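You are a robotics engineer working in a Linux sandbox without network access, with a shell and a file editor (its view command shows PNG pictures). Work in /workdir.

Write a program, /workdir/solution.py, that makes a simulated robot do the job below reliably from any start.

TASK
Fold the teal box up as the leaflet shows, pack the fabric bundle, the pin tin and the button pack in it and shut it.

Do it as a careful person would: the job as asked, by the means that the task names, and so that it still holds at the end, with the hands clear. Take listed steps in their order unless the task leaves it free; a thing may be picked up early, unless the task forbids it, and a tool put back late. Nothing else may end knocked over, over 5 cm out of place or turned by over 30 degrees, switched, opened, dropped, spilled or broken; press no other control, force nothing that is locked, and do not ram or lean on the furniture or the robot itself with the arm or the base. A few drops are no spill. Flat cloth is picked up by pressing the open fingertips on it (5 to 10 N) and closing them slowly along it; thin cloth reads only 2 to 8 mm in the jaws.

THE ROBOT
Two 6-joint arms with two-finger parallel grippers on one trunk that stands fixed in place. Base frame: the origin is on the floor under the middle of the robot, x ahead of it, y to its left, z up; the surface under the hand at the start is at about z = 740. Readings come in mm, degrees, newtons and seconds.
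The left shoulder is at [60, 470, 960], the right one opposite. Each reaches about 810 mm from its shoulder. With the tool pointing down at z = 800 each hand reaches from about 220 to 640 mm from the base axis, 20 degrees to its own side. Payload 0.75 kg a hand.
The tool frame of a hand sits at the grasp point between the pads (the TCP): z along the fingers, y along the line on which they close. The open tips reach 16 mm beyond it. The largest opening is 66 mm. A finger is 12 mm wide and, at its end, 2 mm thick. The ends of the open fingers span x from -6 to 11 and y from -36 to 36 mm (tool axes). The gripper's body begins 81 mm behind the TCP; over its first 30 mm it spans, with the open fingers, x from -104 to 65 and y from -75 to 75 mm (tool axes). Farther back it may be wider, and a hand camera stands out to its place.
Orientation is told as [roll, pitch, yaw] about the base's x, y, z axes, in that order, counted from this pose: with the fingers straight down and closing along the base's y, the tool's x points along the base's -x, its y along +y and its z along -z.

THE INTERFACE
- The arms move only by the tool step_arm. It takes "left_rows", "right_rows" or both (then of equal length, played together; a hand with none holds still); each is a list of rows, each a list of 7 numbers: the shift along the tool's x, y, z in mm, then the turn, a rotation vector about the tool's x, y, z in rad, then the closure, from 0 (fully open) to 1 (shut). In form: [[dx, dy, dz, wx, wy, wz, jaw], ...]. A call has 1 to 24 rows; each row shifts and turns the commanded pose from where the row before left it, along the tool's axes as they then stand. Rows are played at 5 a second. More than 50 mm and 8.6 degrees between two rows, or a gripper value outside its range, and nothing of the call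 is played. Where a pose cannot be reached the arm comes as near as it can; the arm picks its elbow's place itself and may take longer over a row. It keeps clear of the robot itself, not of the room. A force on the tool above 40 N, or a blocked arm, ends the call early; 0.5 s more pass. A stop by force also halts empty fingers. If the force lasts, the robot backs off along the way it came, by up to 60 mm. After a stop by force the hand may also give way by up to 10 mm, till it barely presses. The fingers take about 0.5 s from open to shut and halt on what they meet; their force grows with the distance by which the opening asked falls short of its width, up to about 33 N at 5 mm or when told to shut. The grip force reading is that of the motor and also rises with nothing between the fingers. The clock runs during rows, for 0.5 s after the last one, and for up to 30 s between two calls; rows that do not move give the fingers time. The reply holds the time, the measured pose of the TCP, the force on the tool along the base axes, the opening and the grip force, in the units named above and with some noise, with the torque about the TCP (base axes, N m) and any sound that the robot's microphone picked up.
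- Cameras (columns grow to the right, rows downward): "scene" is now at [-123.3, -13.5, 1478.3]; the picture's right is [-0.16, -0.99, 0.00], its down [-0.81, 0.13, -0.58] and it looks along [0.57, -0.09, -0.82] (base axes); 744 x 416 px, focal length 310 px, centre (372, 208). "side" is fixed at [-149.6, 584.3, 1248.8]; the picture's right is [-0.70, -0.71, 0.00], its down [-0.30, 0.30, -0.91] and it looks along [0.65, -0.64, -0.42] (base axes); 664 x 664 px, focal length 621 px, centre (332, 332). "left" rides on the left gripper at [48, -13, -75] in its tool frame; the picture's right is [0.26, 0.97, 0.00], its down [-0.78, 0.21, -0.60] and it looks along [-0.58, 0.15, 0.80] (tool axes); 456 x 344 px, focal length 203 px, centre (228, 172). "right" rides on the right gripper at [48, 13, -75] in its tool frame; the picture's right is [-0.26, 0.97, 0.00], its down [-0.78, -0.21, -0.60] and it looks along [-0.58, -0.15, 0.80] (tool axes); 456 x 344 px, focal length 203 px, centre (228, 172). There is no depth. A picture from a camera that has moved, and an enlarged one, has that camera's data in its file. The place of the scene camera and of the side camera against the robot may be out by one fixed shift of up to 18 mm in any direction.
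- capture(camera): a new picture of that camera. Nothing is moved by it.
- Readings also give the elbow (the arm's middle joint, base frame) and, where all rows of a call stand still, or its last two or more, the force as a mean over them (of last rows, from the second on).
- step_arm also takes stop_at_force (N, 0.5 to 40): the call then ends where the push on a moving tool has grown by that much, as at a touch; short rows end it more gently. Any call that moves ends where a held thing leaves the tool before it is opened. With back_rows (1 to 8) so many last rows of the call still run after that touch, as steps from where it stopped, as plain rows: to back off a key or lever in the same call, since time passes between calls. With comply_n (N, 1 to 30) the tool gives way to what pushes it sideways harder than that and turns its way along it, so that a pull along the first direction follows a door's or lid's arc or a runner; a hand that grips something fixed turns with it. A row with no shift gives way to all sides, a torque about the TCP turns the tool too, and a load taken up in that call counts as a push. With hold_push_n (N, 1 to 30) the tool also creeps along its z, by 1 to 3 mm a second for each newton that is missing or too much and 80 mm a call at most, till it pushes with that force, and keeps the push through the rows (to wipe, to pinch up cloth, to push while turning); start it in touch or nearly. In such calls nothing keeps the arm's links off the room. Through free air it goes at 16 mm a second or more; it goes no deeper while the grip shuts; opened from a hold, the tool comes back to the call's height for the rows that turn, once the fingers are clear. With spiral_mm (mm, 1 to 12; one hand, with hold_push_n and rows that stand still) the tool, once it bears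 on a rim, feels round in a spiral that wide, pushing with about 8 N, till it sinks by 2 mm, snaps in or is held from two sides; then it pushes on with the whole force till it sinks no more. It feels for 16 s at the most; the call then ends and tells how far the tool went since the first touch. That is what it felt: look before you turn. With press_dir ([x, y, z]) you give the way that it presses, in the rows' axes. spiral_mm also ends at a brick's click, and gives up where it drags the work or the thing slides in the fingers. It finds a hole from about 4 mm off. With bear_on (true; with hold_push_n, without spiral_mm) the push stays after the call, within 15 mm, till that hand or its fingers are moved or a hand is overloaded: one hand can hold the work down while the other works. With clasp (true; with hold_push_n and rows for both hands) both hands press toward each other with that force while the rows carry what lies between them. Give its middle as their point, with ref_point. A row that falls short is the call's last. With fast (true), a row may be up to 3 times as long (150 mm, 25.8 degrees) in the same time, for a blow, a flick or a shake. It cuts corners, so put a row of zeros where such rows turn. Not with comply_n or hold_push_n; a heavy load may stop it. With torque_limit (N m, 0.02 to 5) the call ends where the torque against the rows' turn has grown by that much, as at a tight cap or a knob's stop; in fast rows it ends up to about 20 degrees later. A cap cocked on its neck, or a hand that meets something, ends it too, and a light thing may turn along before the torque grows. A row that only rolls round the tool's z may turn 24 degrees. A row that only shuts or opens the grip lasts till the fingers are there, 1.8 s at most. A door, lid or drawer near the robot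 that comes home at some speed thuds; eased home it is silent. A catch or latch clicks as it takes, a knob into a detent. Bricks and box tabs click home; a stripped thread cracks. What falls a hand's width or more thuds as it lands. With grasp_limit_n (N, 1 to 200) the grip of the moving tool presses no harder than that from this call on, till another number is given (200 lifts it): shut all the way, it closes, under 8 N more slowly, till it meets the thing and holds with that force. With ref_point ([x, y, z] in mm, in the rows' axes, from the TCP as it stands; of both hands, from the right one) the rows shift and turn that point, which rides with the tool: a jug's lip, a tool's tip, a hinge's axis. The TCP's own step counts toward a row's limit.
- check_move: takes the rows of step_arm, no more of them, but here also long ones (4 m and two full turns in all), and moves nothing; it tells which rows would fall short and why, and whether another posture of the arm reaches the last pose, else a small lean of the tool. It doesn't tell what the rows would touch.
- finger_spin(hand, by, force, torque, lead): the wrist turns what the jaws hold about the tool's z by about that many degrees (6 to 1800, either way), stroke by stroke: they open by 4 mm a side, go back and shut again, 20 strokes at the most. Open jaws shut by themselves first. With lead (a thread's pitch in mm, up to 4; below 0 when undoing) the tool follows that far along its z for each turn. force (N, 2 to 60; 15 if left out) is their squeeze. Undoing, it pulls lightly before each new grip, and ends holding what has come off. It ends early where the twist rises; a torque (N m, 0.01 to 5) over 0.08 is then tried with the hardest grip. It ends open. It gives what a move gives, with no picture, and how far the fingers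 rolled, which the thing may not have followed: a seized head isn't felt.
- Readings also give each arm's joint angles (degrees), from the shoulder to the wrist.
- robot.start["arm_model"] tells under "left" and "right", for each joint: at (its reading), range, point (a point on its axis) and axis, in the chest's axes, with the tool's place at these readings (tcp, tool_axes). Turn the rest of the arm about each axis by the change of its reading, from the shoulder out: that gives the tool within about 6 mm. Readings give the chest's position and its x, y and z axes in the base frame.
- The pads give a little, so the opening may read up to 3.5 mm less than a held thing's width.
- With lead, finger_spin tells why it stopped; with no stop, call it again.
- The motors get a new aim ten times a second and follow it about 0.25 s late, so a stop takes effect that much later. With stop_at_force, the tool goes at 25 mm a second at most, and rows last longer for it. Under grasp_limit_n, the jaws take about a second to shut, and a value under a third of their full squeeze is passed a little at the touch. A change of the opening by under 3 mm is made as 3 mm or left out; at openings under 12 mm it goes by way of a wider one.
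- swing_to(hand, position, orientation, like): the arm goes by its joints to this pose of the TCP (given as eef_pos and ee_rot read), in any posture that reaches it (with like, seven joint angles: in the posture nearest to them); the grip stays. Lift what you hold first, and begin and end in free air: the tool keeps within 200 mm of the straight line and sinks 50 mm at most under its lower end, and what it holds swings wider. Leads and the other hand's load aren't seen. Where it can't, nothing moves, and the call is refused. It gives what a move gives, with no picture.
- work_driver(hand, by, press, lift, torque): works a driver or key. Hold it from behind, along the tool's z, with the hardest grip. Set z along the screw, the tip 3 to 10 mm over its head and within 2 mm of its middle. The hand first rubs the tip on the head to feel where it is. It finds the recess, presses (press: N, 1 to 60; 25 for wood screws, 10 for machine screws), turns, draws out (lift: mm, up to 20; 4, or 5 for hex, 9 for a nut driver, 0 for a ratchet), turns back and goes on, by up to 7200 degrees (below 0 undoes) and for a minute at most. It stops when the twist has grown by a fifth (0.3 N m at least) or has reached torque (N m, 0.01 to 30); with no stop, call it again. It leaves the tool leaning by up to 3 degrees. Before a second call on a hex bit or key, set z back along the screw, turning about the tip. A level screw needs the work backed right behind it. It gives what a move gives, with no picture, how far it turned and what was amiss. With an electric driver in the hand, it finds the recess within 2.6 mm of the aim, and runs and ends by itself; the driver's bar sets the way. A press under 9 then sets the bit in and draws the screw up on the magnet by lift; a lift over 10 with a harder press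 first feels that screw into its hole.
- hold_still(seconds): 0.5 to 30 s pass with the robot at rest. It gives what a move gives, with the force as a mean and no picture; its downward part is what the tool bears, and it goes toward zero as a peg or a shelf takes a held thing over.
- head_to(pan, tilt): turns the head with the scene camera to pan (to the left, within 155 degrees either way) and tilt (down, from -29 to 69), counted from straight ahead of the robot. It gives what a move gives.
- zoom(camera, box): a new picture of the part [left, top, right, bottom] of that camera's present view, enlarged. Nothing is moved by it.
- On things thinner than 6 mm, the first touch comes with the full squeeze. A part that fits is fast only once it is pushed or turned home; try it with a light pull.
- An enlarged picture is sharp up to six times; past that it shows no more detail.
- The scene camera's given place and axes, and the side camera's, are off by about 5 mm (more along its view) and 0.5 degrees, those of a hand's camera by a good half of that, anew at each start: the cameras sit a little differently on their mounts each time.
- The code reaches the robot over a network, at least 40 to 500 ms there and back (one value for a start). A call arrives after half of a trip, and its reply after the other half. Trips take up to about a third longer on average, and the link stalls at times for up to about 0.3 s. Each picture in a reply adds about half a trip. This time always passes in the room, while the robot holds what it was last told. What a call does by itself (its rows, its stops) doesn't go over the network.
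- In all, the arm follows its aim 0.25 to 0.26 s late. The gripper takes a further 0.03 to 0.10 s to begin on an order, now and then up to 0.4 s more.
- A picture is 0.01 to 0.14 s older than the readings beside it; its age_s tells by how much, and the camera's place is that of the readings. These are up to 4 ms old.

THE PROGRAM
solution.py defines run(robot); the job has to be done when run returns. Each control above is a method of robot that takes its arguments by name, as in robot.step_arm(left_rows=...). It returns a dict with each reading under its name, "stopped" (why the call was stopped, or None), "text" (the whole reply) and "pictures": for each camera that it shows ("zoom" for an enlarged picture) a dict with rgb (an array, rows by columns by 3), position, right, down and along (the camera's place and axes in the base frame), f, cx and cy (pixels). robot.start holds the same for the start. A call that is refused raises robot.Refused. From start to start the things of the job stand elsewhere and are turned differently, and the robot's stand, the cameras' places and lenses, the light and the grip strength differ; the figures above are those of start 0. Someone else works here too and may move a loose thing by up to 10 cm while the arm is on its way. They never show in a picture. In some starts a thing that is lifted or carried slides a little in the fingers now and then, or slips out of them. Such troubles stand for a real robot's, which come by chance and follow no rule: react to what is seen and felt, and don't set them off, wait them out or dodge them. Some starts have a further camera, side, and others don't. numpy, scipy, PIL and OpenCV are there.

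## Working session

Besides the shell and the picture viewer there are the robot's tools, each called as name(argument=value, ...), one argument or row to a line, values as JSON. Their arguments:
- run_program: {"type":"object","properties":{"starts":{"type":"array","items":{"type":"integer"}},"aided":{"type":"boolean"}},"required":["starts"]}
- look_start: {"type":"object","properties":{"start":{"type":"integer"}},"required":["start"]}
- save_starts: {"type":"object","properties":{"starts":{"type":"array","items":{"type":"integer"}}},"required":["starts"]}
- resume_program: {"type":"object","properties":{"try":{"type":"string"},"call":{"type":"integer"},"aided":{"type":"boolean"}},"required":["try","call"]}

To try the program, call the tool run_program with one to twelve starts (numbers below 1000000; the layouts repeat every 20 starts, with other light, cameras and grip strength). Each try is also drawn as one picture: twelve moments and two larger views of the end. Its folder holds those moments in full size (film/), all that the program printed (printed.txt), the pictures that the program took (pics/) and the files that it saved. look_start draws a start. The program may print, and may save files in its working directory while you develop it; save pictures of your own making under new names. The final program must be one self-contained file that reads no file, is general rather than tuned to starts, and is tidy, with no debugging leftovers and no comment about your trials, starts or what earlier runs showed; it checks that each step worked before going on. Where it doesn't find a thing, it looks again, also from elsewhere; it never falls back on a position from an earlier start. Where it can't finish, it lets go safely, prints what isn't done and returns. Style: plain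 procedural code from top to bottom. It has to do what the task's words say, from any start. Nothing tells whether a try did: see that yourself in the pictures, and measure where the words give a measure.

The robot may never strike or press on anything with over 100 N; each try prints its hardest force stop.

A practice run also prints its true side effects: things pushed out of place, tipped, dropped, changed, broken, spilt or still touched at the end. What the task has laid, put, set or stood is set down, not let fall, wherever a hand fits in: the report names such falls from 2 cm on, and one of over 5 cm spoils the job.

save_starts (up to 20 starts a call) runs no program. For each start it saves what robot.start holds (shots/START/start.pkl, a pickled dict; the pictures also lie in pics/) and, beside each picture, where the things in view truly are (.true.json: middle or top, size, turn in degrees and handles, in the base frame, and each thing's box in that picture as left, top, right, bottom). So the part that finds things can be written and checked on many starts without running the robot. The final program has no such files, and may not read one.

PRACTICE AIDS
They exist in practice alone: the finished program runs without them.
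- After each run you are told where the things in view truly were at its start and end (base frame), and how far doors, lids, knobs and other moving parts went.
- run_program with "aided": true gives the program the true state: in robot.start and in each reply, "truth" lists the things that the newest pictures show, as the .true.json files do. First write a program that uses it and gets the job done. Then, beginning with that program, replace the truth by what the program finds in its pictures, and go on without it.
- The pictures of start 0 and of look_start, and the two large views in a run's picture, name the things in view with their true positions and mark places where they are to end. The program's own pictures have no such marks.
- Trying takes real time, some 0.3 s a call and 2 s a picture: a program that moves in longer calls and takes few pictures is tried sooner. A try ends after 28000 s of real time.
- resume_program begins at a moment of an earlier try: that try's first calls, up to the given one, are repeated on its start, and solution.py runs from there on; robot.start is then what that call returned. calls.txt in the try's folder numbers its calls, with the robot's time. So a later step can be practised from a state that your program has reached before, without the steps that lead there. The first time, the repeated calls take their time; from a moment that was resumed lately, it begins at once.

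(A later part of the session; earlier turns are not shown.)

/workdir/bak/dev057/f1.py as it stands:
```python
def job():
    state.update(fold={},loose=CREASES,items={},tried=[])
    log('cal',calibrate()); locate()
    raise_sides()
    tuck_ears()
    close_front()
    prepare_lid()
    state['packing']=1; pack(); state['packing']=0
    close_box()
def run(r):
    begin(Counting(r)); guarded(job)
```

```bash
cd /workdir && cat dev/look.py
```

```text
# ---------------------------------------------------------------- the blank and the cameras

CARD = 3.0
HALF_OUTLINE = [(0, -193), (27, -193), (29.3, -196.3), (60.3, -196.3), (63, -193), (75.7, -193), (78.6, -138.7), (83, -138.7),
                (83, -86.6), (85, -86.6), (85, -143), (120.3, -143), (130.3, -123), (130.3, -84), (132.5, -84), (132.5, 83.7),
                (130.3, 83.7), (130.3, 121.4), (120.3, 141.7), (85, 141.7), (85, 84), (81.5, 84), (81.5, 137.8), (77.2, 137.8),
                (77.2, 143.6), (84, 145.2), (91.8, 149), (103.3, 161.3), (111.8, 175), (120, 191.6), (120, 277.4), (78, 293.8),
                (77.5, 301.5), (72.3, 301.5), (60.7, 343.8), (0, 343.8)]
SLOT = [(26.4, -82.4), (63.1, -82.4), (63.1, -77.8), (26.4, -77.8)]
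MAP_CORNER = np.array([-240.0, -300.0])
MAP_SCALE = 3


def outline_map():
    """Signed distance to the flat blank's outline, on a grid in the blank's own frame."""
    inside = np.zeros((750 * MAP_SCALE, 480 * MAP_SCALE), np.uint8)
    for shape, value in ((HALF_OUTLINE, 1), (SLOT, 0)):
        for side in (1, -1):
            corners = (np.array(shape) * [side, 1] - MAP_CORNER) * MAP_SCALE
            cv2.fillPoly(inside, [np.round(corners * 16).astype(np.int32)], value, shift=4)
    return (cv2.distanceTransform(1 - inside, cv2.DIST_L2, 5) - cv2.distanceTransform(inside, cv2.DIST_L2, 5)) / MAP_SCALE


def off_outline(xy):
    grid = (xy - MAP_CORNER) * MAP_SCALE
    return ndimage.map_coordinates(state["outline"], [grid[..., 1], grid[..., 0]], order=1, mode="nearest")


def camera_pose(name, picture, q=None):
    """Place and axes (right, down, along) of a picture's camera, corrected by the calibration."""
    at = np.array(picture["position"], float)
    A = Rotation.from_matrix(np.array([picture["right"], picture["down"], picture["along"]], float).T).as_matrix()
    if name == "scene":
        return at + state["scene"][:3], A @ turn(state["scene"][3:])
    q = state[name]["q"] if q is None else q
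    _, _, told, T = chain(name, q)
    p, R = tip_pose(name, q)
    mount = state[name]["mount"]
    return p + R @ (T.T @ (at - told) + mount[:3] - TIP), R @ turn(mount[3:]) @ T.T @ A


def take(name, around=None, radius=None):
    """A picture with its calibrated camera; enlarged to the ball of `radius` about `around` if given."""
    if around is None:
        picture = robot.capture(camera=name)["pictures"][name]
        state[name + " view"] = dict(picture, q=state[name]["q"] if name in HANDS else None)
    else:
        whole = dict(state[name + " view"])
        whole["at"], whole["axes"] = camera_pose(name, whole, whole.get("q"))
        if name in HANDS:
            (p0, R0), (p1, R1) = tip_pose(name, whole["q"]), tip(name)
            whole["at"], whole["axes"] = p1 + R1 @ R0.T @ (whole["at"] - p0), R1 @ R0.T @ whole["axes"]
        height, width = whole["rgb"].shape[:2]
        half = min(max(radius * whole["f"] / np.linalg.norm(around - whole["at"]), height / 12), height / 2)
        half = np.array([half * width / height, half])
        middle = np.clip(project(whole, around), half, [width, height] - half)
        picture = robot.zoom(camera=name, box=[int(x) for x in np.r_[middle - half, middle + half]])["pictures"]["zoom"]
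    picture = dict(picture, name=name)
    picture["at"], picture["axes"] = camera_pose(name, picture)
    return picture


def project(picture, points):
    local = (np.asarray(points, float) - picture["at"]) @ picture["axes"]
    return local[..., :2] / local[..., 2:] * picture["f"] + [picture["cx"], picture["cy"]]


def sight_lines(picture, pixels):
    flat = (np.asarray(pixels, float) - [picture["cx"], picture["cy"]]) / picture["f"]
    return np.concatenate([flat, np.ones_like(flat[..., :1])], -1)


def on_level(picture, pixels, z):
    lines = sight_lines(picture, pixels) @ picture["axes"].T
    return picture["at"] + lines * (z - picture["at"][2]) / np.minimum(lines[..., 2:], -1e-3)


def teal_mask(picture):
    rgb = cv2.GaussianBlur(picture["rgb"].astype(np.float32), (0, 0), 0.7)
    r, g, b = np.moveaxis(rgb, 2, 0)
    return (((g + b) / 2 - r) / (rgb.mean(2) + 20) > 0.25) & (g > 0.85 * b) & (b > 0.7 * g), rgb


def blank_edge(picture):
    """Sub-pixel points where the large teal patches border on something light."""
    mask, rgb = teal_mask(picture)
    count, labels, stats, _ = cv2.connectedComponentsWithStats(mask.astype(np.uint8))
    if count < 2:
        return np.zeros((0, 2)), mask
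    mask = np.isin(labels, 1 + np.flatnonzero(stats[1:, 4] > 0.15 * stats[1:, 4].max()))
    contours, _ = cv2.findContours(mask.astype(np.uint8), cv2.RETR_LIST, cv2.CHAIN_APPROX_NONE)
    points = np.concatenate(contours)[:, 0]
    points = points[(points > 5).all(1) & (points < np.array(mask.shape[::-1]) - 6).all(1)]
    dy, dx = np.gradient(cv2.GaussianBlur(mask.astype(np.float32), (0, 0), 1.5))
    outward = -np.c_[dx[points[:, 1], points[:, 0]], dy[points[:, 1], points[:, 0]]]
    outward /= np.linalg.norm(outward, axis=1, keepdims=True) + 1e-9
    steps = np.arange(-4, 4.1, 0.5)
    across = points[:, None] + outward[:, None] * steps[:, None]
    r, g, b = (ndimage.map_coordinates(rgb[..., k], [across[..., 1], across[..., 0]], order=1) for k in range(3))
    teal = (g + b) / 2 - r
    clear = (r[:, -1] > 0.9 * g[:, 0]) & (teal[:, 0] - teal[:, -1] > 12)
    share = np.clip((teal - teal[:, -1:]) / np.maximum(teal[:, :1] - teal[:, -1:], 1), 0, 1)
    return (points + outward * (steps[0] + 0.5 * (share.sum(1) - 0.5))[:, None])[clear] + 0.5, mask


def slope(function, x, step):
    return np.array([(function(x + d) - function(x - d)) / (2 * step) for d in np.eye(len(x)) * step]).T


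def robust_fit(function, x, scales):
    for scale in scales:
        fit = least_squares(function, x, lambda x: slope(function, x, 0.3), loss="cauchy", f_scale=scale, max_nfev=30)
        x = fit.x
    return fit


def find_blank(picture):
    """Middle of the floor panel and turn (x, y, angle) of the flat blank, or None."""
    pixels, mask = blank_edge(picture)
    if len(pixels) < 150:
        return None
    edge = on_level(picture, pixels[::max(1, len(pixels) // 400)], TABLE + CARD)[:, :2]
    middle = np.median(on_level(picture, np.argwhere(mask)[::20, ::-1], TABLE + CARD)[:, :2], 0)

    def misses(x):
        return off_outline((edge - x[:2]) @ rz(x[2] / 200)[:2, :2])

    guesses = [np.r_[middle + [dx, dy] - rz(a)[:2, 1] * 70, a * 200]
               for a in np.radians(np.arange(0, 360, 6)) for dx in range(-60, 61, 20) for dy in range(-60, 61, 20)]
    guesses.sort(key=lambda x: np.minimum(np.abs(misses(x)), 15).mean())
    fit = min((robust_fit(misses, x, (8, 2)) for x in guesses[:5]), key=lambda fit: fit.cost)
    return fit.x / [1, 1, 200] if np.mean(np.abs(fit.fun) < 16) > 0.75 else None


def blank_frame(place):
    return np.array([place[0], place[1], TABLE]), rz(place[2])


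def camera_over_blank(picture, place):
    """The camera's pose in the blank's frame, from the outline, with its weights; None if unclear."""
    pixels, _ = blank_edge(picture)
    if len(pixels) < 120:
        return None
    lines = sight_lines(picture, pixels[::max(1, len(pixels) // 500)])
    origin, B = blank_frame(place)
    at, A = B.T @ (picture["at"] - origin), B.T @ picture["axes"]

    def misses(x):
        rays = lines @ (turn(x[3:] / 200) @ A).T
        depth = (CARD - at[2] - x[2]) / np.minimum(rays[:, 2], -0.05)
        return np.r_[off_outline((at + x[:3] + rays * depth[:, None])[:, :2]) * picture["f"] / depth, 0.03 * x]

    for start in [np.zeros(6)] + list(np.eye(6)[3:] * 20) + list(np.eye(6)[3:] * -20):
        fit = robust_fit(misses, start, (10, 3, 0.7))
        if np.mean(np.abs(fit.fun[:-6]) < 1.2) > 0.78:
            spread = 4 * np.linalg.inv(fit.jac.T @ fit.jac) + 0.09 * np.eye(6)
            return at + fit.x[:3], turn(fit.x[3:] / 200) @ A, np.linalg.cholesky(np.linalg.inv(spread)).T
    return None


def set_calibration(x):
    """Unpacks the calibration numbers, each in units of its expected size."""
    state["scene"] = x[:6] * np.r_[[12] * 3, [0.009] * 3]
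    for hand, y in zip(HANDS, x[6:36].reshape(2, 15)):
        offset = y[:6] * np.radians([1, 0.4, 0.4, 4, 4, 5])
        ahead = np.radians([0, 10, 110, 0, 60, 0])
        shift = chain(hand, ahead)[2] - chain(hand, ahead + offset)[2] + 2.5 * y[6:9]
        state[hand].update(offset=offset, shift=shift, mount=y[9:] * np.r_[[3] * 3, [0.005] * 3])


def fit_calibration(views, places):
    """Joint offsets, camera mounts and the blank's places that agree best with all views."""
    def misses(x):
        set_calibration(x[:36])
        out = [x[:36]]
        for name, picture, q, index, (at, A, weights) in views:
            origin, B = blank_frame(x[36:].reshape(-1, 3)[index] / [1, 1, 200])
            p, R = camera_pose(name, picture, q)
            out.append(weights @ np.r_[B.T @ (p - origin) - at, 200 * turn_of(B.T @ R @ A.T)])
        return np.concatenate(out)

    x = np.r_[state["calibration"], (np.array(places) * [1, 1, 200]).ravel()]
    fit = least_squares(misses, x, loss="soft_l1", f_scale=3, max_nfev=12)
    state["calibration"] = fit.x[:36]
    set_calibration(fit.x[:36])
    return list(fit.x[36:].reshape(-1, 3) / [1, 1, 200])


def rest_station(hand):
    """A pose beside the box from which the hand's camera sees it."""
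    side = 1 if hand == "left" else -1
    return np.array([370.0, 400.0 if side > 0 else -470.0, 960.0]), rz(np.radians(-80 * side)) @ DOWN, OPENING


def look_for_blank():
    for _ in range(3):
        place = find_blank(take("scene"))
        if place is not None:
            origin, B = blank_frame(place)
            picture = take("scene", origin + B @ [0, 70, 0], 210)
            seen = camera_over_blank(picture, place)
            if seen:
                return place, picture, seen
        move(**{hand: (rest_station(hand)[0] + [-40, 100 if hand == "left" else -100, 0], DOWN, OPENING) for hand in HANDS}, swing=True)
    raise Trouble("the flat box isn't to be seen")


def survey_stations(hand, place):
    """Poses of varied lean and roll from which the hand's camera sees much of the blank's outline."""
    origin, B = blank_frame(place)
    side = 1 if hand == "left" else -1
    stations = []
    for out, across, roll, height, shift in ((10, 0, 0, 230, 0), (25, 25, -50, 150, -50), (15, 0, -115, 130, 40), (25, -25, -50, 110, 70),
                                             (10, -30, 0, 90, 0), (-5, 0, 50, 120, 60), (15, 0, 115, 110, -30), (30, 22, 50, 130, 0)):
        target = origin + B @ [0, shift - 30 * side, 0]
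        heading = np.arctan2(*(target - SHOULDER[hand])[1::-1])
        R = rz(heading) @ ry(np.radians(-out)) @ rx(np.radians(across)) @ DOWN @ rz(np.radians(roll) * side)
        view = R @ [-0.45, 0, 0.89]
        p = target + view * height / view[2]
        p[0] = max(p[0], 300)
        back = unit((SHOULDER[hand] - p) * [1, 1, 0])
        while np.linalg.norm(p - (HAND + TIP[2]) * R[:, 2] - SHOULDER[hand]) > 565:
            p = p + 10 * back
        if posture(hand, p, R) is not None:
            stations.append((p, R, OPENING))
    return stations


SPOT = np.array([405.0, -25.0, np.radians(195)])


def off_spot(place, spot=SPOT):
    return max(np.linalg.norm((place - spot)[:2]), 200 * abs(wrap(place[2] - spot[2])))


def drag_blank(place):
    """Presses on the blank with both hands and slides it toward the spot where it is folded."""
    origin, B = blank_frame(place)
    flat = max(state["fold"].values(), default=0) < 30
    spots = [np.array([x, y, CARD]) for y in (-140, -100, -60, -20) for x in (0, -40, 40) if flat or (x, y) == (0, -20)]
    spots = [s for s in spots if (origin + B @ s)[0] > 300 and np.linalg.norm((origin + B @ s - SHOULDER["left"])[:2]) < 705]
    points = {"left": spots[0], "right": [-20, 220, CARD]} if spots else {"right": [0, 70, CARD]}
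    step = np.r_[(SPOT - place)[:2], wrap(SPOT[2] - place[2]) if spots else 0]

    def at(hand, share):
        origin, B = blank_frame(place + share * step)
        return origin + B @ points[hand]

    def tool(hand, share):
        p = at(hand, share)
        lean = next((a for a in range(10, 36, 5) if wrist_reach(hand, p, leaning(hand, p, a)) < 560), 35)
        return leaning(hand, p, lean)

    move(**{hand: (at(hand, 0) + [0, 0, 60 if flat else 100], tool(hand, 0), 8) for hand in points}, swing=True, within=4)
    move(**{hand: (at(hand, 0) - [0, 0, 9], tool(hand, 0), 8) for hand in points}, speed=10)
    high = {hand: [0, 0, tip(hand)[0][2] - TABLE - CARD] for hand in points}
    push = np.array([0, 0, -4.0])
    move(**{hand: [(at(hand, s) + high[hand], tool(hand, s), 8, push) for s in np.linspace(0, 1, 4)] for hand in points}, speed=10)
    for _ in range(2):
        move(**{hand: (*goal(hand)[:3], goal(hand)[3] + np.clip(felt_force(hand), -2, 2) * [1, 1, 0, 0, 0, 0]) for hand in points})
    move(**{hand: [(tip(hand)[0] + [0, 0, z], tool(hand, 1), 8) for z in (10, 90)] for hand in points}, speed=20)
    move(**{hand: rest_station(hand) for hand in HANDS}, speed=45, swing=True)


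def bring_to_spot(within):
    for _ in range(4):
        place, picture, seen = look_for_blank()
        if off_spot(place) < within:
            return place, picture, seen
        drag_blank(place)
    raise Trouble("the flat box can't be slid to where both hands reach it")


def calibrate():
    """Finds the blank and, with it as the target, the true geometry of both arms and the cameras."""
    state["outline"] = outline_map()
    state["calibration"] = np.zeros(36)
    set_calibration(state["calibration"])
    move(**{hand: rest_station(hand) for hand in HANDS}, within=5, swing=True)
    note(robot.head_to(pan=0, tilt=54))
    place, picture, seen = bring_to_spot(25)
    places, views = [place], [("scene", picture, None, 0, seen)]
    for hand in HANDS:
        for _ in range(3):
            found = []
            for station in survey_stations(hand, places[-1]):
                move(**{hand: station}, speed=45, within=50, swing=True)
                picture = take(hand)
                seen = camera_over_blank(picture, places[-1])
                if seen:
                    found.append((hand, picture, state[hand]["q"], len(places) - 1, seen))
                    if len(found) in (1, 3):
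                        places = fit_calibration(views + found, places)
            move(**{hand: rest_station(hand)}, speed=45, swing=True)
            place, picture, seen = look_for_blank()
            if np.linalg.norm((place - places[-1])[:2]) < 4 and abs(wrap(place[2] - places[-1][2])) < 0.02 and len(found) >= 5:
                views += found
                break
            places.append(place)
            views.append(("scene", picture, None, len(places) - 1, seen))
        else:
            raise Trouble(f"the {hand} arm can't be calibrated")
        places = fit_calibration(views, places)
    state["box"] = blank_frame(bring_to_spot(10)[0])
    locate()
```

```bash
cd /workdir && sed -n 1,330p dev/fold.py
```

```text
# ---------------------------------------------------------------- hands on the box

SIDES = {1: "near", -1: "far"}
ENDS = {-1: "front", 1: "back"}
SIDE_HINGE = 81.5
WALL = 51.0
FRONT_HINGE = -86.6
FRONT_LENGTH = 106.4
SANDWICH = -83.3
LID_HINGE = 137.4
LID_LENGTH = 163.4
WING_HINGE = 77.2
EAR_IN = 74
LATCHED = {"front": 90, "top": 81, "inner": 99, "near side": 89, "far side": 89, "near front ear": 90, "far front ear": 90}
FRONT_SPOT = np.array([400.0, 5.0, np.radians(195)])
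LID_SPOT = np.array([400.0, 15.0, np.radians(182)])


def on_box(*p):
    return state["box"][0] + state["box"][1] @ np.array(p, float)


def along_box(*v):
    return state["box"][1] @ np.array(v, float)


def folded(name):
    return state["fold"].get(name, 0.0)


def tool_on_box(lean_x, lean_y, across):
    """Tool axes whose top leans toward the box's +x and +y by these angles; the fingers close along `across`."""
    return axes(along_box(-np.tan(np.radians(lean_x)), -np.tan(np.radians(lean_y)), -1), along_box(*across))


def finger_at(point, R, gap, outward, depth=0):
    """The station that has the inner face of the finger on the `outward` side at `point`, `depth` above its end."""
    side = np.sign(R[:, 1] @ outward)
    return point - side * R[:, 1] * (gap / 2 + 0.07 * depth) + depth * R[:, 2], R, gap


def lifted(station, by):
    return station[0] + [0, 0, by], *station[1:3]


def shifted(station, *by):
    return station[0] + along_box(*by), *station[1:3]


def pushing(station, *force):
    return *station[:3], along_box(*force)


def aloft(hand, station, height, least=0):
    """A station `height` over the table above the given one, drawn in where the arm would be stretched out."""
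    p, R, gap = lifted(station, max(least, TABLE + height - station[0][2]))
    return p + unit((SHOULDER[hand] - p) * [1, 1, 0]) * max(0, wrist_reach(hand, p, R) - 580), R, gap


def come_over(above=8, within=1.5, height=115, **stations):
    """Brings hands by a high way to `above` over their stations."""
    move(**{hand: aloft(hand, s, height, above) for hand, s in stations.items()}, swing=True, speed=45)
    move(**{hand: lifted(s, above) for hand, s in stations.items()}, within=within)


def park(*hands, height=120):
    """Takes the load off the hands, lifts them straight up and takes them out of the scene camera's way."""
    here = {hand: (*tip(hand), state[hand]["gap"]) for hand in hands}
    move(**{hand: [s, aloft(hand, s, height, 10)] for hand, s in here.items()}, speed=25)
    move(**{hand: rest_station(hand) for hand in hands}, swing=True, speed=45)


def pin_station(hand, x, y, lean_x, lean_y, gap=6):
    return on_box(x, y, CARD + 1.5), tool_on_box(lean_x, lean_y, (1 if hand == "left" else -1, 0, 0)), gap


def hold_down(hand, station, force=18, sideways=0):
    """Presses the box onto the table, less hard after each stop for force in this step; returns the force."""
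    force *= 0.85 ** state["force_stops"]
    state["holder"] = hand
    move(**{hand: [station, pushing(station, sideways, 0, -force)]}, speed=8)
    return force


def wait(seconds):
    note(robot.hold_still(seconds=seconds))


def let_go(hand, gap=36):
    p, R = tip(hand)
    move(**{hand: [(p, R, state[hand]["gap"])] + [(p, R, gap)] * 2}, grasp_limit_n=200)


def withdraw():
    """Loosens each grip, draws the fingers back along themselves and takes the hand away; the one that holds the box goes last."""
    state["carrying"] = False
    for _ in range(4):
        try:
            for hand in sorted(HANDS, key=lambda hand: hand == state["holder"]):
                if not at_rest(hand):
                    let_go(hand, min(OPENING, state["reply"][hand + "_width"] + 14))
                    p, R = tip(hand)
                    move(**{hand: (p - 55 * R[:, 2], R, state[hand]["gap"])}, speed=12)
                    park(hand, height=150)
            return
        except Trouble:
            continue


def repeat_until(done, step, what, tries=3):
    """Does a step until it has worked; after a mishap it takes the hands away and looks at the whole box anew."""
    state["force_stops"] = 0
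    for attempt in range(tries):
        if done():
            return
        state["attempt"] = attempt
        try:
            step()
        except Trouble as trouble:
            debug(f"MISHAP {trouble}"[:90])
            state["force_stops"] += "force" in str(trouble)
            print(f"A step failed and is taken up again: {trouble}")
            withdraw()
            locate(*state["loose"])
    if not done():
        raise Trouble(what)


# ---------------------------------------------------------------- sides and ears

def side_of(side):
    return SIDES[side] + " side"


def lift_edge(hinge):
    """Pins the blank beyond a side's crease, at x = `hinge`, and lifts the near edge about it, so that this crease takes a set."""
    keep_at_spot(14)
    R = tool_on_box(9, 0, (-1, 0, 0))
    raised = max(WALL * sind(folded("near side")), 0.4)
    depth = min(raised - 0.4, 12)
    span = np.array([SIDE_HINGE - hinge + np.sqrt(WALL ** 2 - raised ** 2), raised])

    def edge(angle, inward=0, up=0, out=0):
        x, z = rz(np.radians(angle))[:2, :2] @ (span + [out, 0])
        station = finger_at(on_box(hinge + x, 0, z), R, 50, along_box(1, 0, 0), depth)
        return pushing(station, -inward * cosd(angle) - up * sind(angle), 0, up * cosd(angle) - inward * sind(angle))

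    pin = pin_station("left", -45, -25, -8, -28) if hinge > 0 else pin_station("left", -90, 0, -8, -28)
    come_over(within=1, right=edge(0, out=10), left=pin)
    force = hold_down("left", pin, 20)
    down, grip = -3.0 * (depth < 12), 5 + 0.8 * state["attempt"]
    move(right=edge(0, 0, down, 10), speed=4)
    move(right=[edge(0, grip / 2, down), edge(0, grip, down / 2)], left=pushing(pin, 0.7 * grip, 0, -force), speed=3)
    move(right=[edge(3, grip, 0.5)] + [edge(a, grip, 1.5) for a in np.linspace(12, 38, 4)], speed=span[0] / 24)
    debug("tipped")
    wait(2)
    move(right=[edge(23, grip / 2), edge(13, 1), edge(2, 1), edge(2, out=14)], left=pushing(pin, 0, 0, -force), speed=10)
    park(*HANDS)
    locate("near side", "far side")


def fold_side(side):
    """Gets a finger under the raised edge of a side and folds it well past upright, for it springs back."""
    keep_at_spot(20)
    hand, other, y, lean = ("right", "left", 10, 15) if side > 0 else ("left", "right", -20, -28)
    R = tool_on_box(side * 10, lean, (-1, 0, 0))
    name, start = side_of(side), folded(side_of(side))
    first = np.clip(WALL * sind(start) - 0.4 - 5 * sind(abs(lean)), 0, 14)

    def against(angle, force=1.0, out=0):
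        depth = np.interp(angle, [35, 60, 70, 90], [first, 14, 14, 0])
        point = on_box(*on_panel(name, {name: angle}, (side * np.interp(angle, [70, 90], [132.5, 116.5]), y, 0)))
        station = finger_at(point + along_box(side * out, 0, 0), R, 30 + 2 * out, along_box(side, 0, 0), depth)
        return pushing(station, -side * force * sind(max(angle, 60)), 0, force * cosd(max(angle, 60)))

    pin = pin_station(other, -35, -30, 0, -30) if side > 0 else pin_station(other, 50, -5, 15, 22)
    come_over(within=1, **{hand: against(start, 0, 10), other: pin})
    hold_down(other, pin, 16, side)
    move(**{hand: [pushing(against(start, 0, 10), 0, 0, -1), pushing(against(start), -side * 2, 0, -1)]}, speed=4)
    move(**{hand: [against(a, 2 if a < 50 else 1) for a in np.linspace(start + 10, 150, 9)]}, speed=6)
    debug("side")
    wait(7)
    move(**{hand: [against(110, 0), against(85, 0), lifted(against(80, 0), 30)]}, speed=15)
    park(*HANDS)
    locate("near side", "far side", expect={name: 80})


def raise_sides():
    repeat_until(lambda: folded("near side") > 5, lambda: lift_edge(SIDE_HINGE), "the near side can't be lifted", 6)
    repeat_until(lambda: folded("far side") > 5, lambda: lift_edge(-SIDE_HINGE), "the far side can't be lifted", 5)
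    for side in (-1, 1):
        repeat_until(lambda: folded(side_of(side)) > 70, lambda: fold_side(side), f"the {side_of(side)} isn't up")


def ear_of(side, end):
    return f"{SIDES[side]} {ENDS[end]} ear"


def ear_station(side, end, angle):
    """The outer finger low against an ear that is folded by `angle`."""
    ear = ear_of(side, end)
    R = tool_on_box(0 if end < 0 else 5, end * 22, (-1, 0, 0))
    point = on_box(*on_panel(ear, {side_of(side): 86, ear: angle}, (side * 96, end * 125, 0)))
    point = point + along_box(0, end * 5 * min(angle / 20, 1), 0)
    return pushing(finger_at(point, R, 30, along_box(side, 0, 0)), -0.5 * side * cosd(angle), -0.5 * end * sind(angle), 0)


def fold_ears(end):
    """Sweeps those ears of one end that aren't in yet well past square, while the other hand holds the floor."""
    keep_at_spot(30)
    hand, other = ("left", "right") if end < 0 else ("right", "left")
    pin = pin_station(other, 0, 22, 0, 22, 46) if end < 0 else pin_station(other, 0, -30, 0, -25, 46)
    come_over(**{other: pin})
    hold_down(other, pin)
    for side in SIDES:
        if folded(ear_of(side, end)) < EAR_IN:
            wide = finger_at(on_box(side * 114, end * 124, 17), ear_station(side, end, 0)[1], 54, along_box(side, 0, 0))
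            come_over(48, 3, 90, **{hand: wide})
            move(**{hand: [wide] + [ear_station(side, end, a) for a in (0, 25, 50, 75, 100, 120, 141)]}, speed=7)
            wait(5)
            move(**{hand: [ear_station(side, end, a)[:3] for a in (105, 70)] + [lifted(ear_station(side, end, 65), 60)]}, speed=15)
    park(*HANDS)
    ears = [ear_of(side, end) for side in SIDES]
    locate("near side", "far side", *[ear_of(side, end) for side in SIDES for end in ENDS], expect=dict.fromkeys(ears, 82))


def tuck_ears():
    for end in (1, -1, 1):
        repeat_until(lambda: min(folded(ear_of(side, end)) for side in SIDES) >= EAR_IN, lambda: fold_ears(end),
                     f"the {ENDS[end]} ears aren't in")


# ---------------------------------------------------------------- the front wall

def near_wall_station(gap=0, x=SIDE_HINGE):
    return on_box(x, 30, 28), tool_on_box(0, 20, (-1, 0, 0)), gap


def pinch_near_wall():
    keep_at_spot(90)
    x = SIDE_HINGE + 26 / np.tan(np.radians(np.clip(folded("near side"), 60, 90)))
    come_over(50, 2, right=near_wall_station(50, x + 3))
    move(right=[near_wall_station(50, x + 3), near_wall_station(24, x)], speed=12, within=1.5)
    move(right=[near_wall_station(0, x)] * 4, grasp_limit_n=20)
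    move(right=near_wall_station(), speed=3, within=1)
    if not 0.5 < state["reply"]["right_width"] < 8:
        raise Trouble("the near side isn't between the fingers")


def hold_tray():
    """Slides the tray by its near side to where the front is folded and holds it down there; returns the right hand's station.

    The slide ends toward the front, so that the joints' friction helps to bear the left hand's push."""
    if at_rest("right"):
        pinch_near_wall()
    note_box(FRONT_SPOT)
    held = near_wall_station()
    move(right=[goal("right")[:3], shifted(held, 0, 10, 0), held], speed=5, swivel=3)
    hold_down("right", held, 20)
    locate("near side", expect={"near side": 90})
    return held


def raise_front():
    """Lifts the tray's front off the table, gets a finger under the front panels and folds them upright."""
    held = hold_tray()
    R = tool_on_box(0, -40, (0, -1, 0))

    def under(point, depth=0):
        return finger_at(point, R, OPENING, along_box(0, -1, 0), depth)

    def against(angle, force=0.6):
        depth = np.interp(angle, [46, 60], [16, 0])
        length = FRONT_LENGTH - np.interp(angle, [46, 60], [0, 20])
        point = on_box(*on_panel("front", {"front": angle}, (25, FRONT_HINGE - length, 0)))
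        return pushing(under(point, depth), 0, force * sind(angle), force * cosd(angle))

    come_over(6, left=under(on_box(25, -206, 7)))
    move(right=(held[0] + [0, 0, 14], turn(along_box(np.radians(-5), 0, 0)) @ held[1], 0), speed=3, within=1.5)
    debug("lifted")
    move(left=[under(on_box(25, -206, 7)), under(on_box(25, -181, 7))], speed=5)
    move(left=against(10, 0), right=[held, pushing(held, 0, 0, -20)], speed=3)
    debug("lowered")
    move(left=[against(a) for a in (20, 33, 46, 60, 75, 89)], speed=7)
    debug("front up")
    wait(4)
    move(left=[against(60, 0), under(on_box(25, -175, 120))], speed=15)
    park("left", height=150)
    locate("front", "top", "inner", "near side", "far side", expect={"front": 42, "near side": 90})


def roll_over():
    """Folds the wall top over the ears, with both sides held upright, and the inner wall down against the front wall."""
    held = hold_tray()

    def finger(x, y, z, gap, force=(0, 0, 0), lean=(-28, -24), roll=0):
        across = (-cosd(roll), -sind(roll), 0)
        return pushing(finger_at(on_box(x, y, z), tool_on_box(*lean, across), gap, -along_box(*across)), *force)

    press = (0, 0, -1.5)
    come_over(0, 2, 130, left=finger(-50, -180, 56, 66))
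    move(left=[finger(-50, -140, 58, 66, (0, 0.5, 0)), finger(-50, -110, 71, 66, (0, 0.7, 0)), finger(-48, -93, 71, 66, (0, 1.2, 0))],
         right=pushing(held, -2.5, -2.2, -20), speed=5)
    debug("wall up")
    move(left=[finger(-23, -91, 70, 64, (1, 1.2, 0))] * 2, speed=4)
    debug("side in")
    move(left=[finger(-23, -70, 66, 64, (1, 1, -1)), finger(-23, -60, 58, 64, (1, 0.5, -2))], speed=3)
    debug("top over")
    locate("top", "inner", expect={"front": 91, "top": 35, "near side": 92, "far side": 92, "near front ear": 90, "far front ear": 90})
    if folded("top") + folded("inner") < 40:
        raise Trouble("the wall top doesn't fold")
    move(left=[finger(-38, -60, 56, 66, press), finger(-38, -60, 54, 66, press, (-24, -22), 10), finger(-44, -60, 54, 66, press, (-18, -18), 45),
               finger(-44, -60, 52, 56, press, (-8, -12), 90)], right=pushing(held, 0, -1, -20), speed=5)
    debug("rolled")
    move(left=[finger(-44, -57, 42, 44, press, (-6, -10), 90), finger(-44, -56, 34, 36, press, (-6, -6), 90),
               finger(-44, -56, 20, 34, press, (-6, -2), 90), finger(-44, -56, 6, 33, (0, 0, -1), (-6, 0), 90)], speed=4)
    debug("floor")
    move(left=[finger(-44, -64, 6, 25, lean=(-6, 0), roll=90), finger(-44, -72, 6, 17, lean=(-6, 0), roll=90)], speed=2)
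    squeeze_walls()


def squeeze_walls():
    """Squeezes the inner wall against the front wall, so that its tabs stand over their slots, then holds it lightly."""
    station = (on_box(-44, SANDWICH, 6), tool_on_box(-6, 0, (0, -1, 0)), 0)
    for force in (18, 28, 28):
        move(left=[station] * 6, grasp_limit_n=force)
        debug(f"squeezed {force}")
        if state["reply"]["left_width"] < 11:
            move(left=[pushing(station, 0, 0, -3)] * 2, grasp_limit_n=6)
```

```bash
cd /workdir && ls runs/073_start70 | head -40; cat runs/073_start70/log.txt | cut -c1-260 | head -60; cat runs/073_start70/calls.txt | cut -c1-200 | head -70
```

```text
calls.txt
film.png
log.txt
printed.txt
solution.py
[50] FAILED Trouble("the flat box can't be slid to where both hands reach it")
1 4.5 s step_arm
2 5.8 s head_to
3 5.9 s capture
4 6.2 s zoom
5 9.1 s step_arm
6 11.0 s step_arm
7 14.9 s step_arm
8 15.7 s step_arm
9 16.5 s step_arm
10 18.6 s step_arm
11 21.3 s step_arm
12 21.4 s capture
13 21.7 s zoom
14 24.6 s step_arm
15 25.6 s step_arm
16 26.5 s step_arm
17 27.5 s step_arm
18 28.5 s step_arm
19 30.5 s step_arm
20 33.9 s step_arm
21 34.6 s step_arm
22 35.5 s step_arm
23 37.5 s step_arm
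24 40.0 s step_arm
25 40.1 s capture
26 40.5 s zoom
27 43.4 s step_arm
28 44.4 s step_arm
29 45.3 s step_arm
30 46.3 s step_arm
31 47.3 s step_arm
32 49.2 s step_arm
33 52.6 s step_arm
34 53.4 s step_arm
35 54.2 s step_arm
36 56.2 s step_arm
37 58.9 s step_arm
38 59.0 s capture
39 59.4 s zoom
40 62.3 s step_arm
41 63.2 s step_arm
42 64.2 s step_arm
43 65.2 s step_arm
44 66.1 s step_arm
45 68.1 s step_arm
46 71.6 s step_arm
47 72.4 s step_arm
48 73.1 s step_arm
49 75.1 s step_arm
50 77.7 s step_arm
```

```bash
cd /workdir && cat runs/073_start70/printed.txt | cut -c1-260 | head -40; cat dev/f1.py; cat dev/dbg.py; cat mk.py; cat mkfinal.py
```

```text
FAILED 50 Trouble("the flat box can't be slid to where both hands reach it") ['job:1954', 'calibrate:643', 'bring_to_spot:633']
end 50 
def job():
    calibrate()
    raise_sides()
    tuck_ears()
    close_front()
    prepare_lid()
    state['packing']=1; pack(); state['packing']=0
    close_box()
def run(r):
    begin(Counting(r)); guarded(job)
import pickle, time
np.set_printoptions(precision=1, suppress=True, linewidth=200)
TRUE={}; NC=[0]; DATA=[]; VERBOSE=[True]
NAMES={'right side':'near side','left side':'far side','right front ear':'near front ear','left front ear':'far front ear','right back ear':'near back ear','left back ear':'far back ear',
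 'front wall':'front','wall top':'top','inner wall':'inner','back wall':'back','lid':'lid','lid flap':'flap','right lid wing':'near wing','left lid wing':'far wing'}
SHORT={'near side':'RS','far side':'LS','near front ear':'RFE','far front ear':'LFE','near back ear':'RBE','far back ear':'LBE','front':'FW','top':'WT','inner':'IW','back':'BW','lid':'L','flap':'LF','near wing':'RW','far wing':'LW'}
class Counting:
    def __init__(s,r): s.r=r; s.start=r.start; s.Refused=r.Refused
    def __getattr__(s,k):
        f=getattr(s.r,k)
        def g(**kw):
            o=f(**kw); NC[0]+=1
            if k=='step_arm': TRUE.clear()
            if 'truth' in o and o.get('pictures'):
                TRUE.update({t['name']:t for t in o['truth']})
            if o.get('stopped'): log('  stopped:',o['stopped'][:90])
            if o.get('heard'): log('  heard:',o['heard'])
            return o
        return g
def log(*a):
    open('log.txt','a').write(f'[{NC[0]}] '+' '.join(map(str,a))+'\n')
def true_fold(): return {NAMES[n[9:]]:t['now'] for n,t in TRUE.items() if n[9:] in NAMES and 'now' in t}
def truth_line():
    t=TRUE.get('teal box'); f=true_fold()
    if state.get('packing') and not at_rest('left'): return str([(n[:3],[int(x) for x in TRUE[n]['centre']],TRUE[n]['tilt']) for n in ITEMS if n in TRUE])+f" tip {tip('left')[0].round()}"
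    return (f"box {[int(x) for x in t['centre']]} y{t['yaw']:.0f} t{t['tilt']} " if t else '')+' '.join(f"{SHORT[n]}={f[n]:.0f}" for n in SHORT if n in f and abs(f[n])>1.5)
def hands_line():
    c,B=state['box']; o=[]
    for h in HANDS:
        p,R=tip(h); g=goal(h)
        if not at_rest(h): o.append(f"{h[0]} p={(B.T@(p-c)).round().astype(int)} e={(B.T@(p-g[0])).round().astype(int)} F={(B.T@np.array(state['reply'][h+'_wrist_force'])).round().astype(int)} w={state['reply'][h+'_width']}")
    return ' | '.join(o)
def debug(tag):
    if not VERBOSE[0]: return
    take('scene',*((tip('left')[0],180) if state.get('packing') else (on_box(0,-70,40),105) if folded('inner')<90 or folded('front')<80 else (on_box(0,80,70),180)))
    log(' ',tag+':',truth_line(),'|',hands_line())
def checkpoint():
    pickle.dump({k:v for k,v in state.items() if k not in('outline',) and not k.startswith('_')},open(f'ck{NC[0]}.pkl','wb'))
def seen(pictures,place,found,free,share):
    import sys
    tag=sys._getframe(2).f_code.co_name; t=TRUE.get('teal box'); f=true_fold()
    err=np.r_[place[:2]-t['centre'][:2],np.degrees(wrap(place[2]-np.radians(t['yaw'])))] if t else None
    log(f"{tag}: at {place[:2].round().astype(int)} y{np.degrees(place[2])%360:.0f} err {err} t{t and t['tilt']} ag {share:.2f} "+' '.join(f"{SHORT[n]}={found[n]:.0f}/{f.get(n,np.nan):.0f}" for n in free)+' ; '+' '.join(f"{SHORT[n]}={f[n]:.0f}" for n in f if n not in free and abs(f[n]-found.get(n,0))>4))
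    pickle.dump(dict(tag=tag,pics=[{k:p[k] for k in('rgb','at','axes','f','cx','cy')} for p in pictures],prior=(box_place(),dict(state['fold'])),place=place,found=found,free=free,truth=dict(TRUE),true_fold=f),open(f'loc{NC[0]}.pkl','wb'))
    if share>0.86:
        note_box(place); state['fold']=found; checkpoint()
def guarded(f):
    import traceback
    try: f()
    except Exception as e:
        fr=[x for x in traceback.extract_tb(e.__traceback__) if x.name not in('move','guarded','repeat_until','<lambda>')]
        print('FAILED',NC[0],repr(e)[:150],[f'{x.name}:{x.lineno}' for x in fr[-3:]]); log('FAILED',repr(e))
        try: debug('failed')
        except Exception: pass
    print('end',NC[0],truth_line())
def spotted(camera,name,fits):
    t=TRUE.get(name)
    log(f"  {camera} {name}: "+' '.join(f"{s:.2f} {p[:2].round().astype(int)} {np.degrees(p[2])%180:.0f}" for s,p in fits[:2]), t and f"true {[int(x) for x in t['centre']]} {t['yaw']%180:.0f} t{t['tilt']}")
#!/usr/bin/env python3
"""mk.py exp.py [run call] : builds solution.py from dev parts; with run+call embeds that checkpoint (resume(r) restores it)"""
import sys,base64,glob,pickle,os,zlib
parts=[p for p in ('base','look','track','fold','pack') if os.path.exists(f'dev/{p}.py')]
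s=''.join(open(f'dev/{p}.py').read() for p in parts)+open('dev/dbg.py').read()
if len(sys.argv)>2:
    f=glob.glob(f'runs/{sys.argv[2]}*/ck{sys.argv[3]}.pkl')[0]; st=pickle.load(open(f,'rb'))
    for k,v in list(st.items()):
        if k.endswith(' view'): st[k]=dict(v,rgb=v['rgb']*0)
    st.pop('dcam',None)
    import numpy as np
    for h in('left','right'): st[h]['push']=np.r_[st[h]['push'],0,0,0][:6]
    s+=f'''
CK={base64.b64encode(zlib.compress(pickle.dumps(st)))!r}
def resume(r):
    global robot
    import base64,zlib
    robot=Counting(r); NC[0]={sys.argv[3]}; state.update(pickle.loads(zlib.decompress(base64.b64decode(CK)))); state['outline']=outline_map()
'''
    print(f)
open('solution.py','w').write(s+open(sys.argv[1]).read())
#!/usr/bin/env python3
"""builds the tidy solution.py from the dev parts"""
import re,ast
HEAD='''"""Folds the teal mailer box, packs three things in it and shuts it.

The flat blank is first slid to where both hands reach it and serves as the target on which arms and cameras are calibrated.
After each fold a model of the box is fitted to the pictures, and a fold that hasn't held is made again.

Lengths are in mm, forces in N. In the box's own frame x points across it, toward the robot when it lies at its work spot
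(the "near" side), and y from the front wall toward the lid. A "station" is a pose of the fingertips with the gap between
them and, if there is one, the force that they are to push with.
"""
'''
parts=[open(f'dev/{p}.py').read().strip('\n') for p in ('base','look','track','fold','pack','main')]
s=HEAD+'\n\n\n'.join(parts)+'\n'
s=re.sub(r'^ *(debug|seen|spotted)\(.*\n','',s,flags=re.M)
ast.parse(s)
open('solution.py','w').write(s)
print(len(s.splitlines()),'lines')
```

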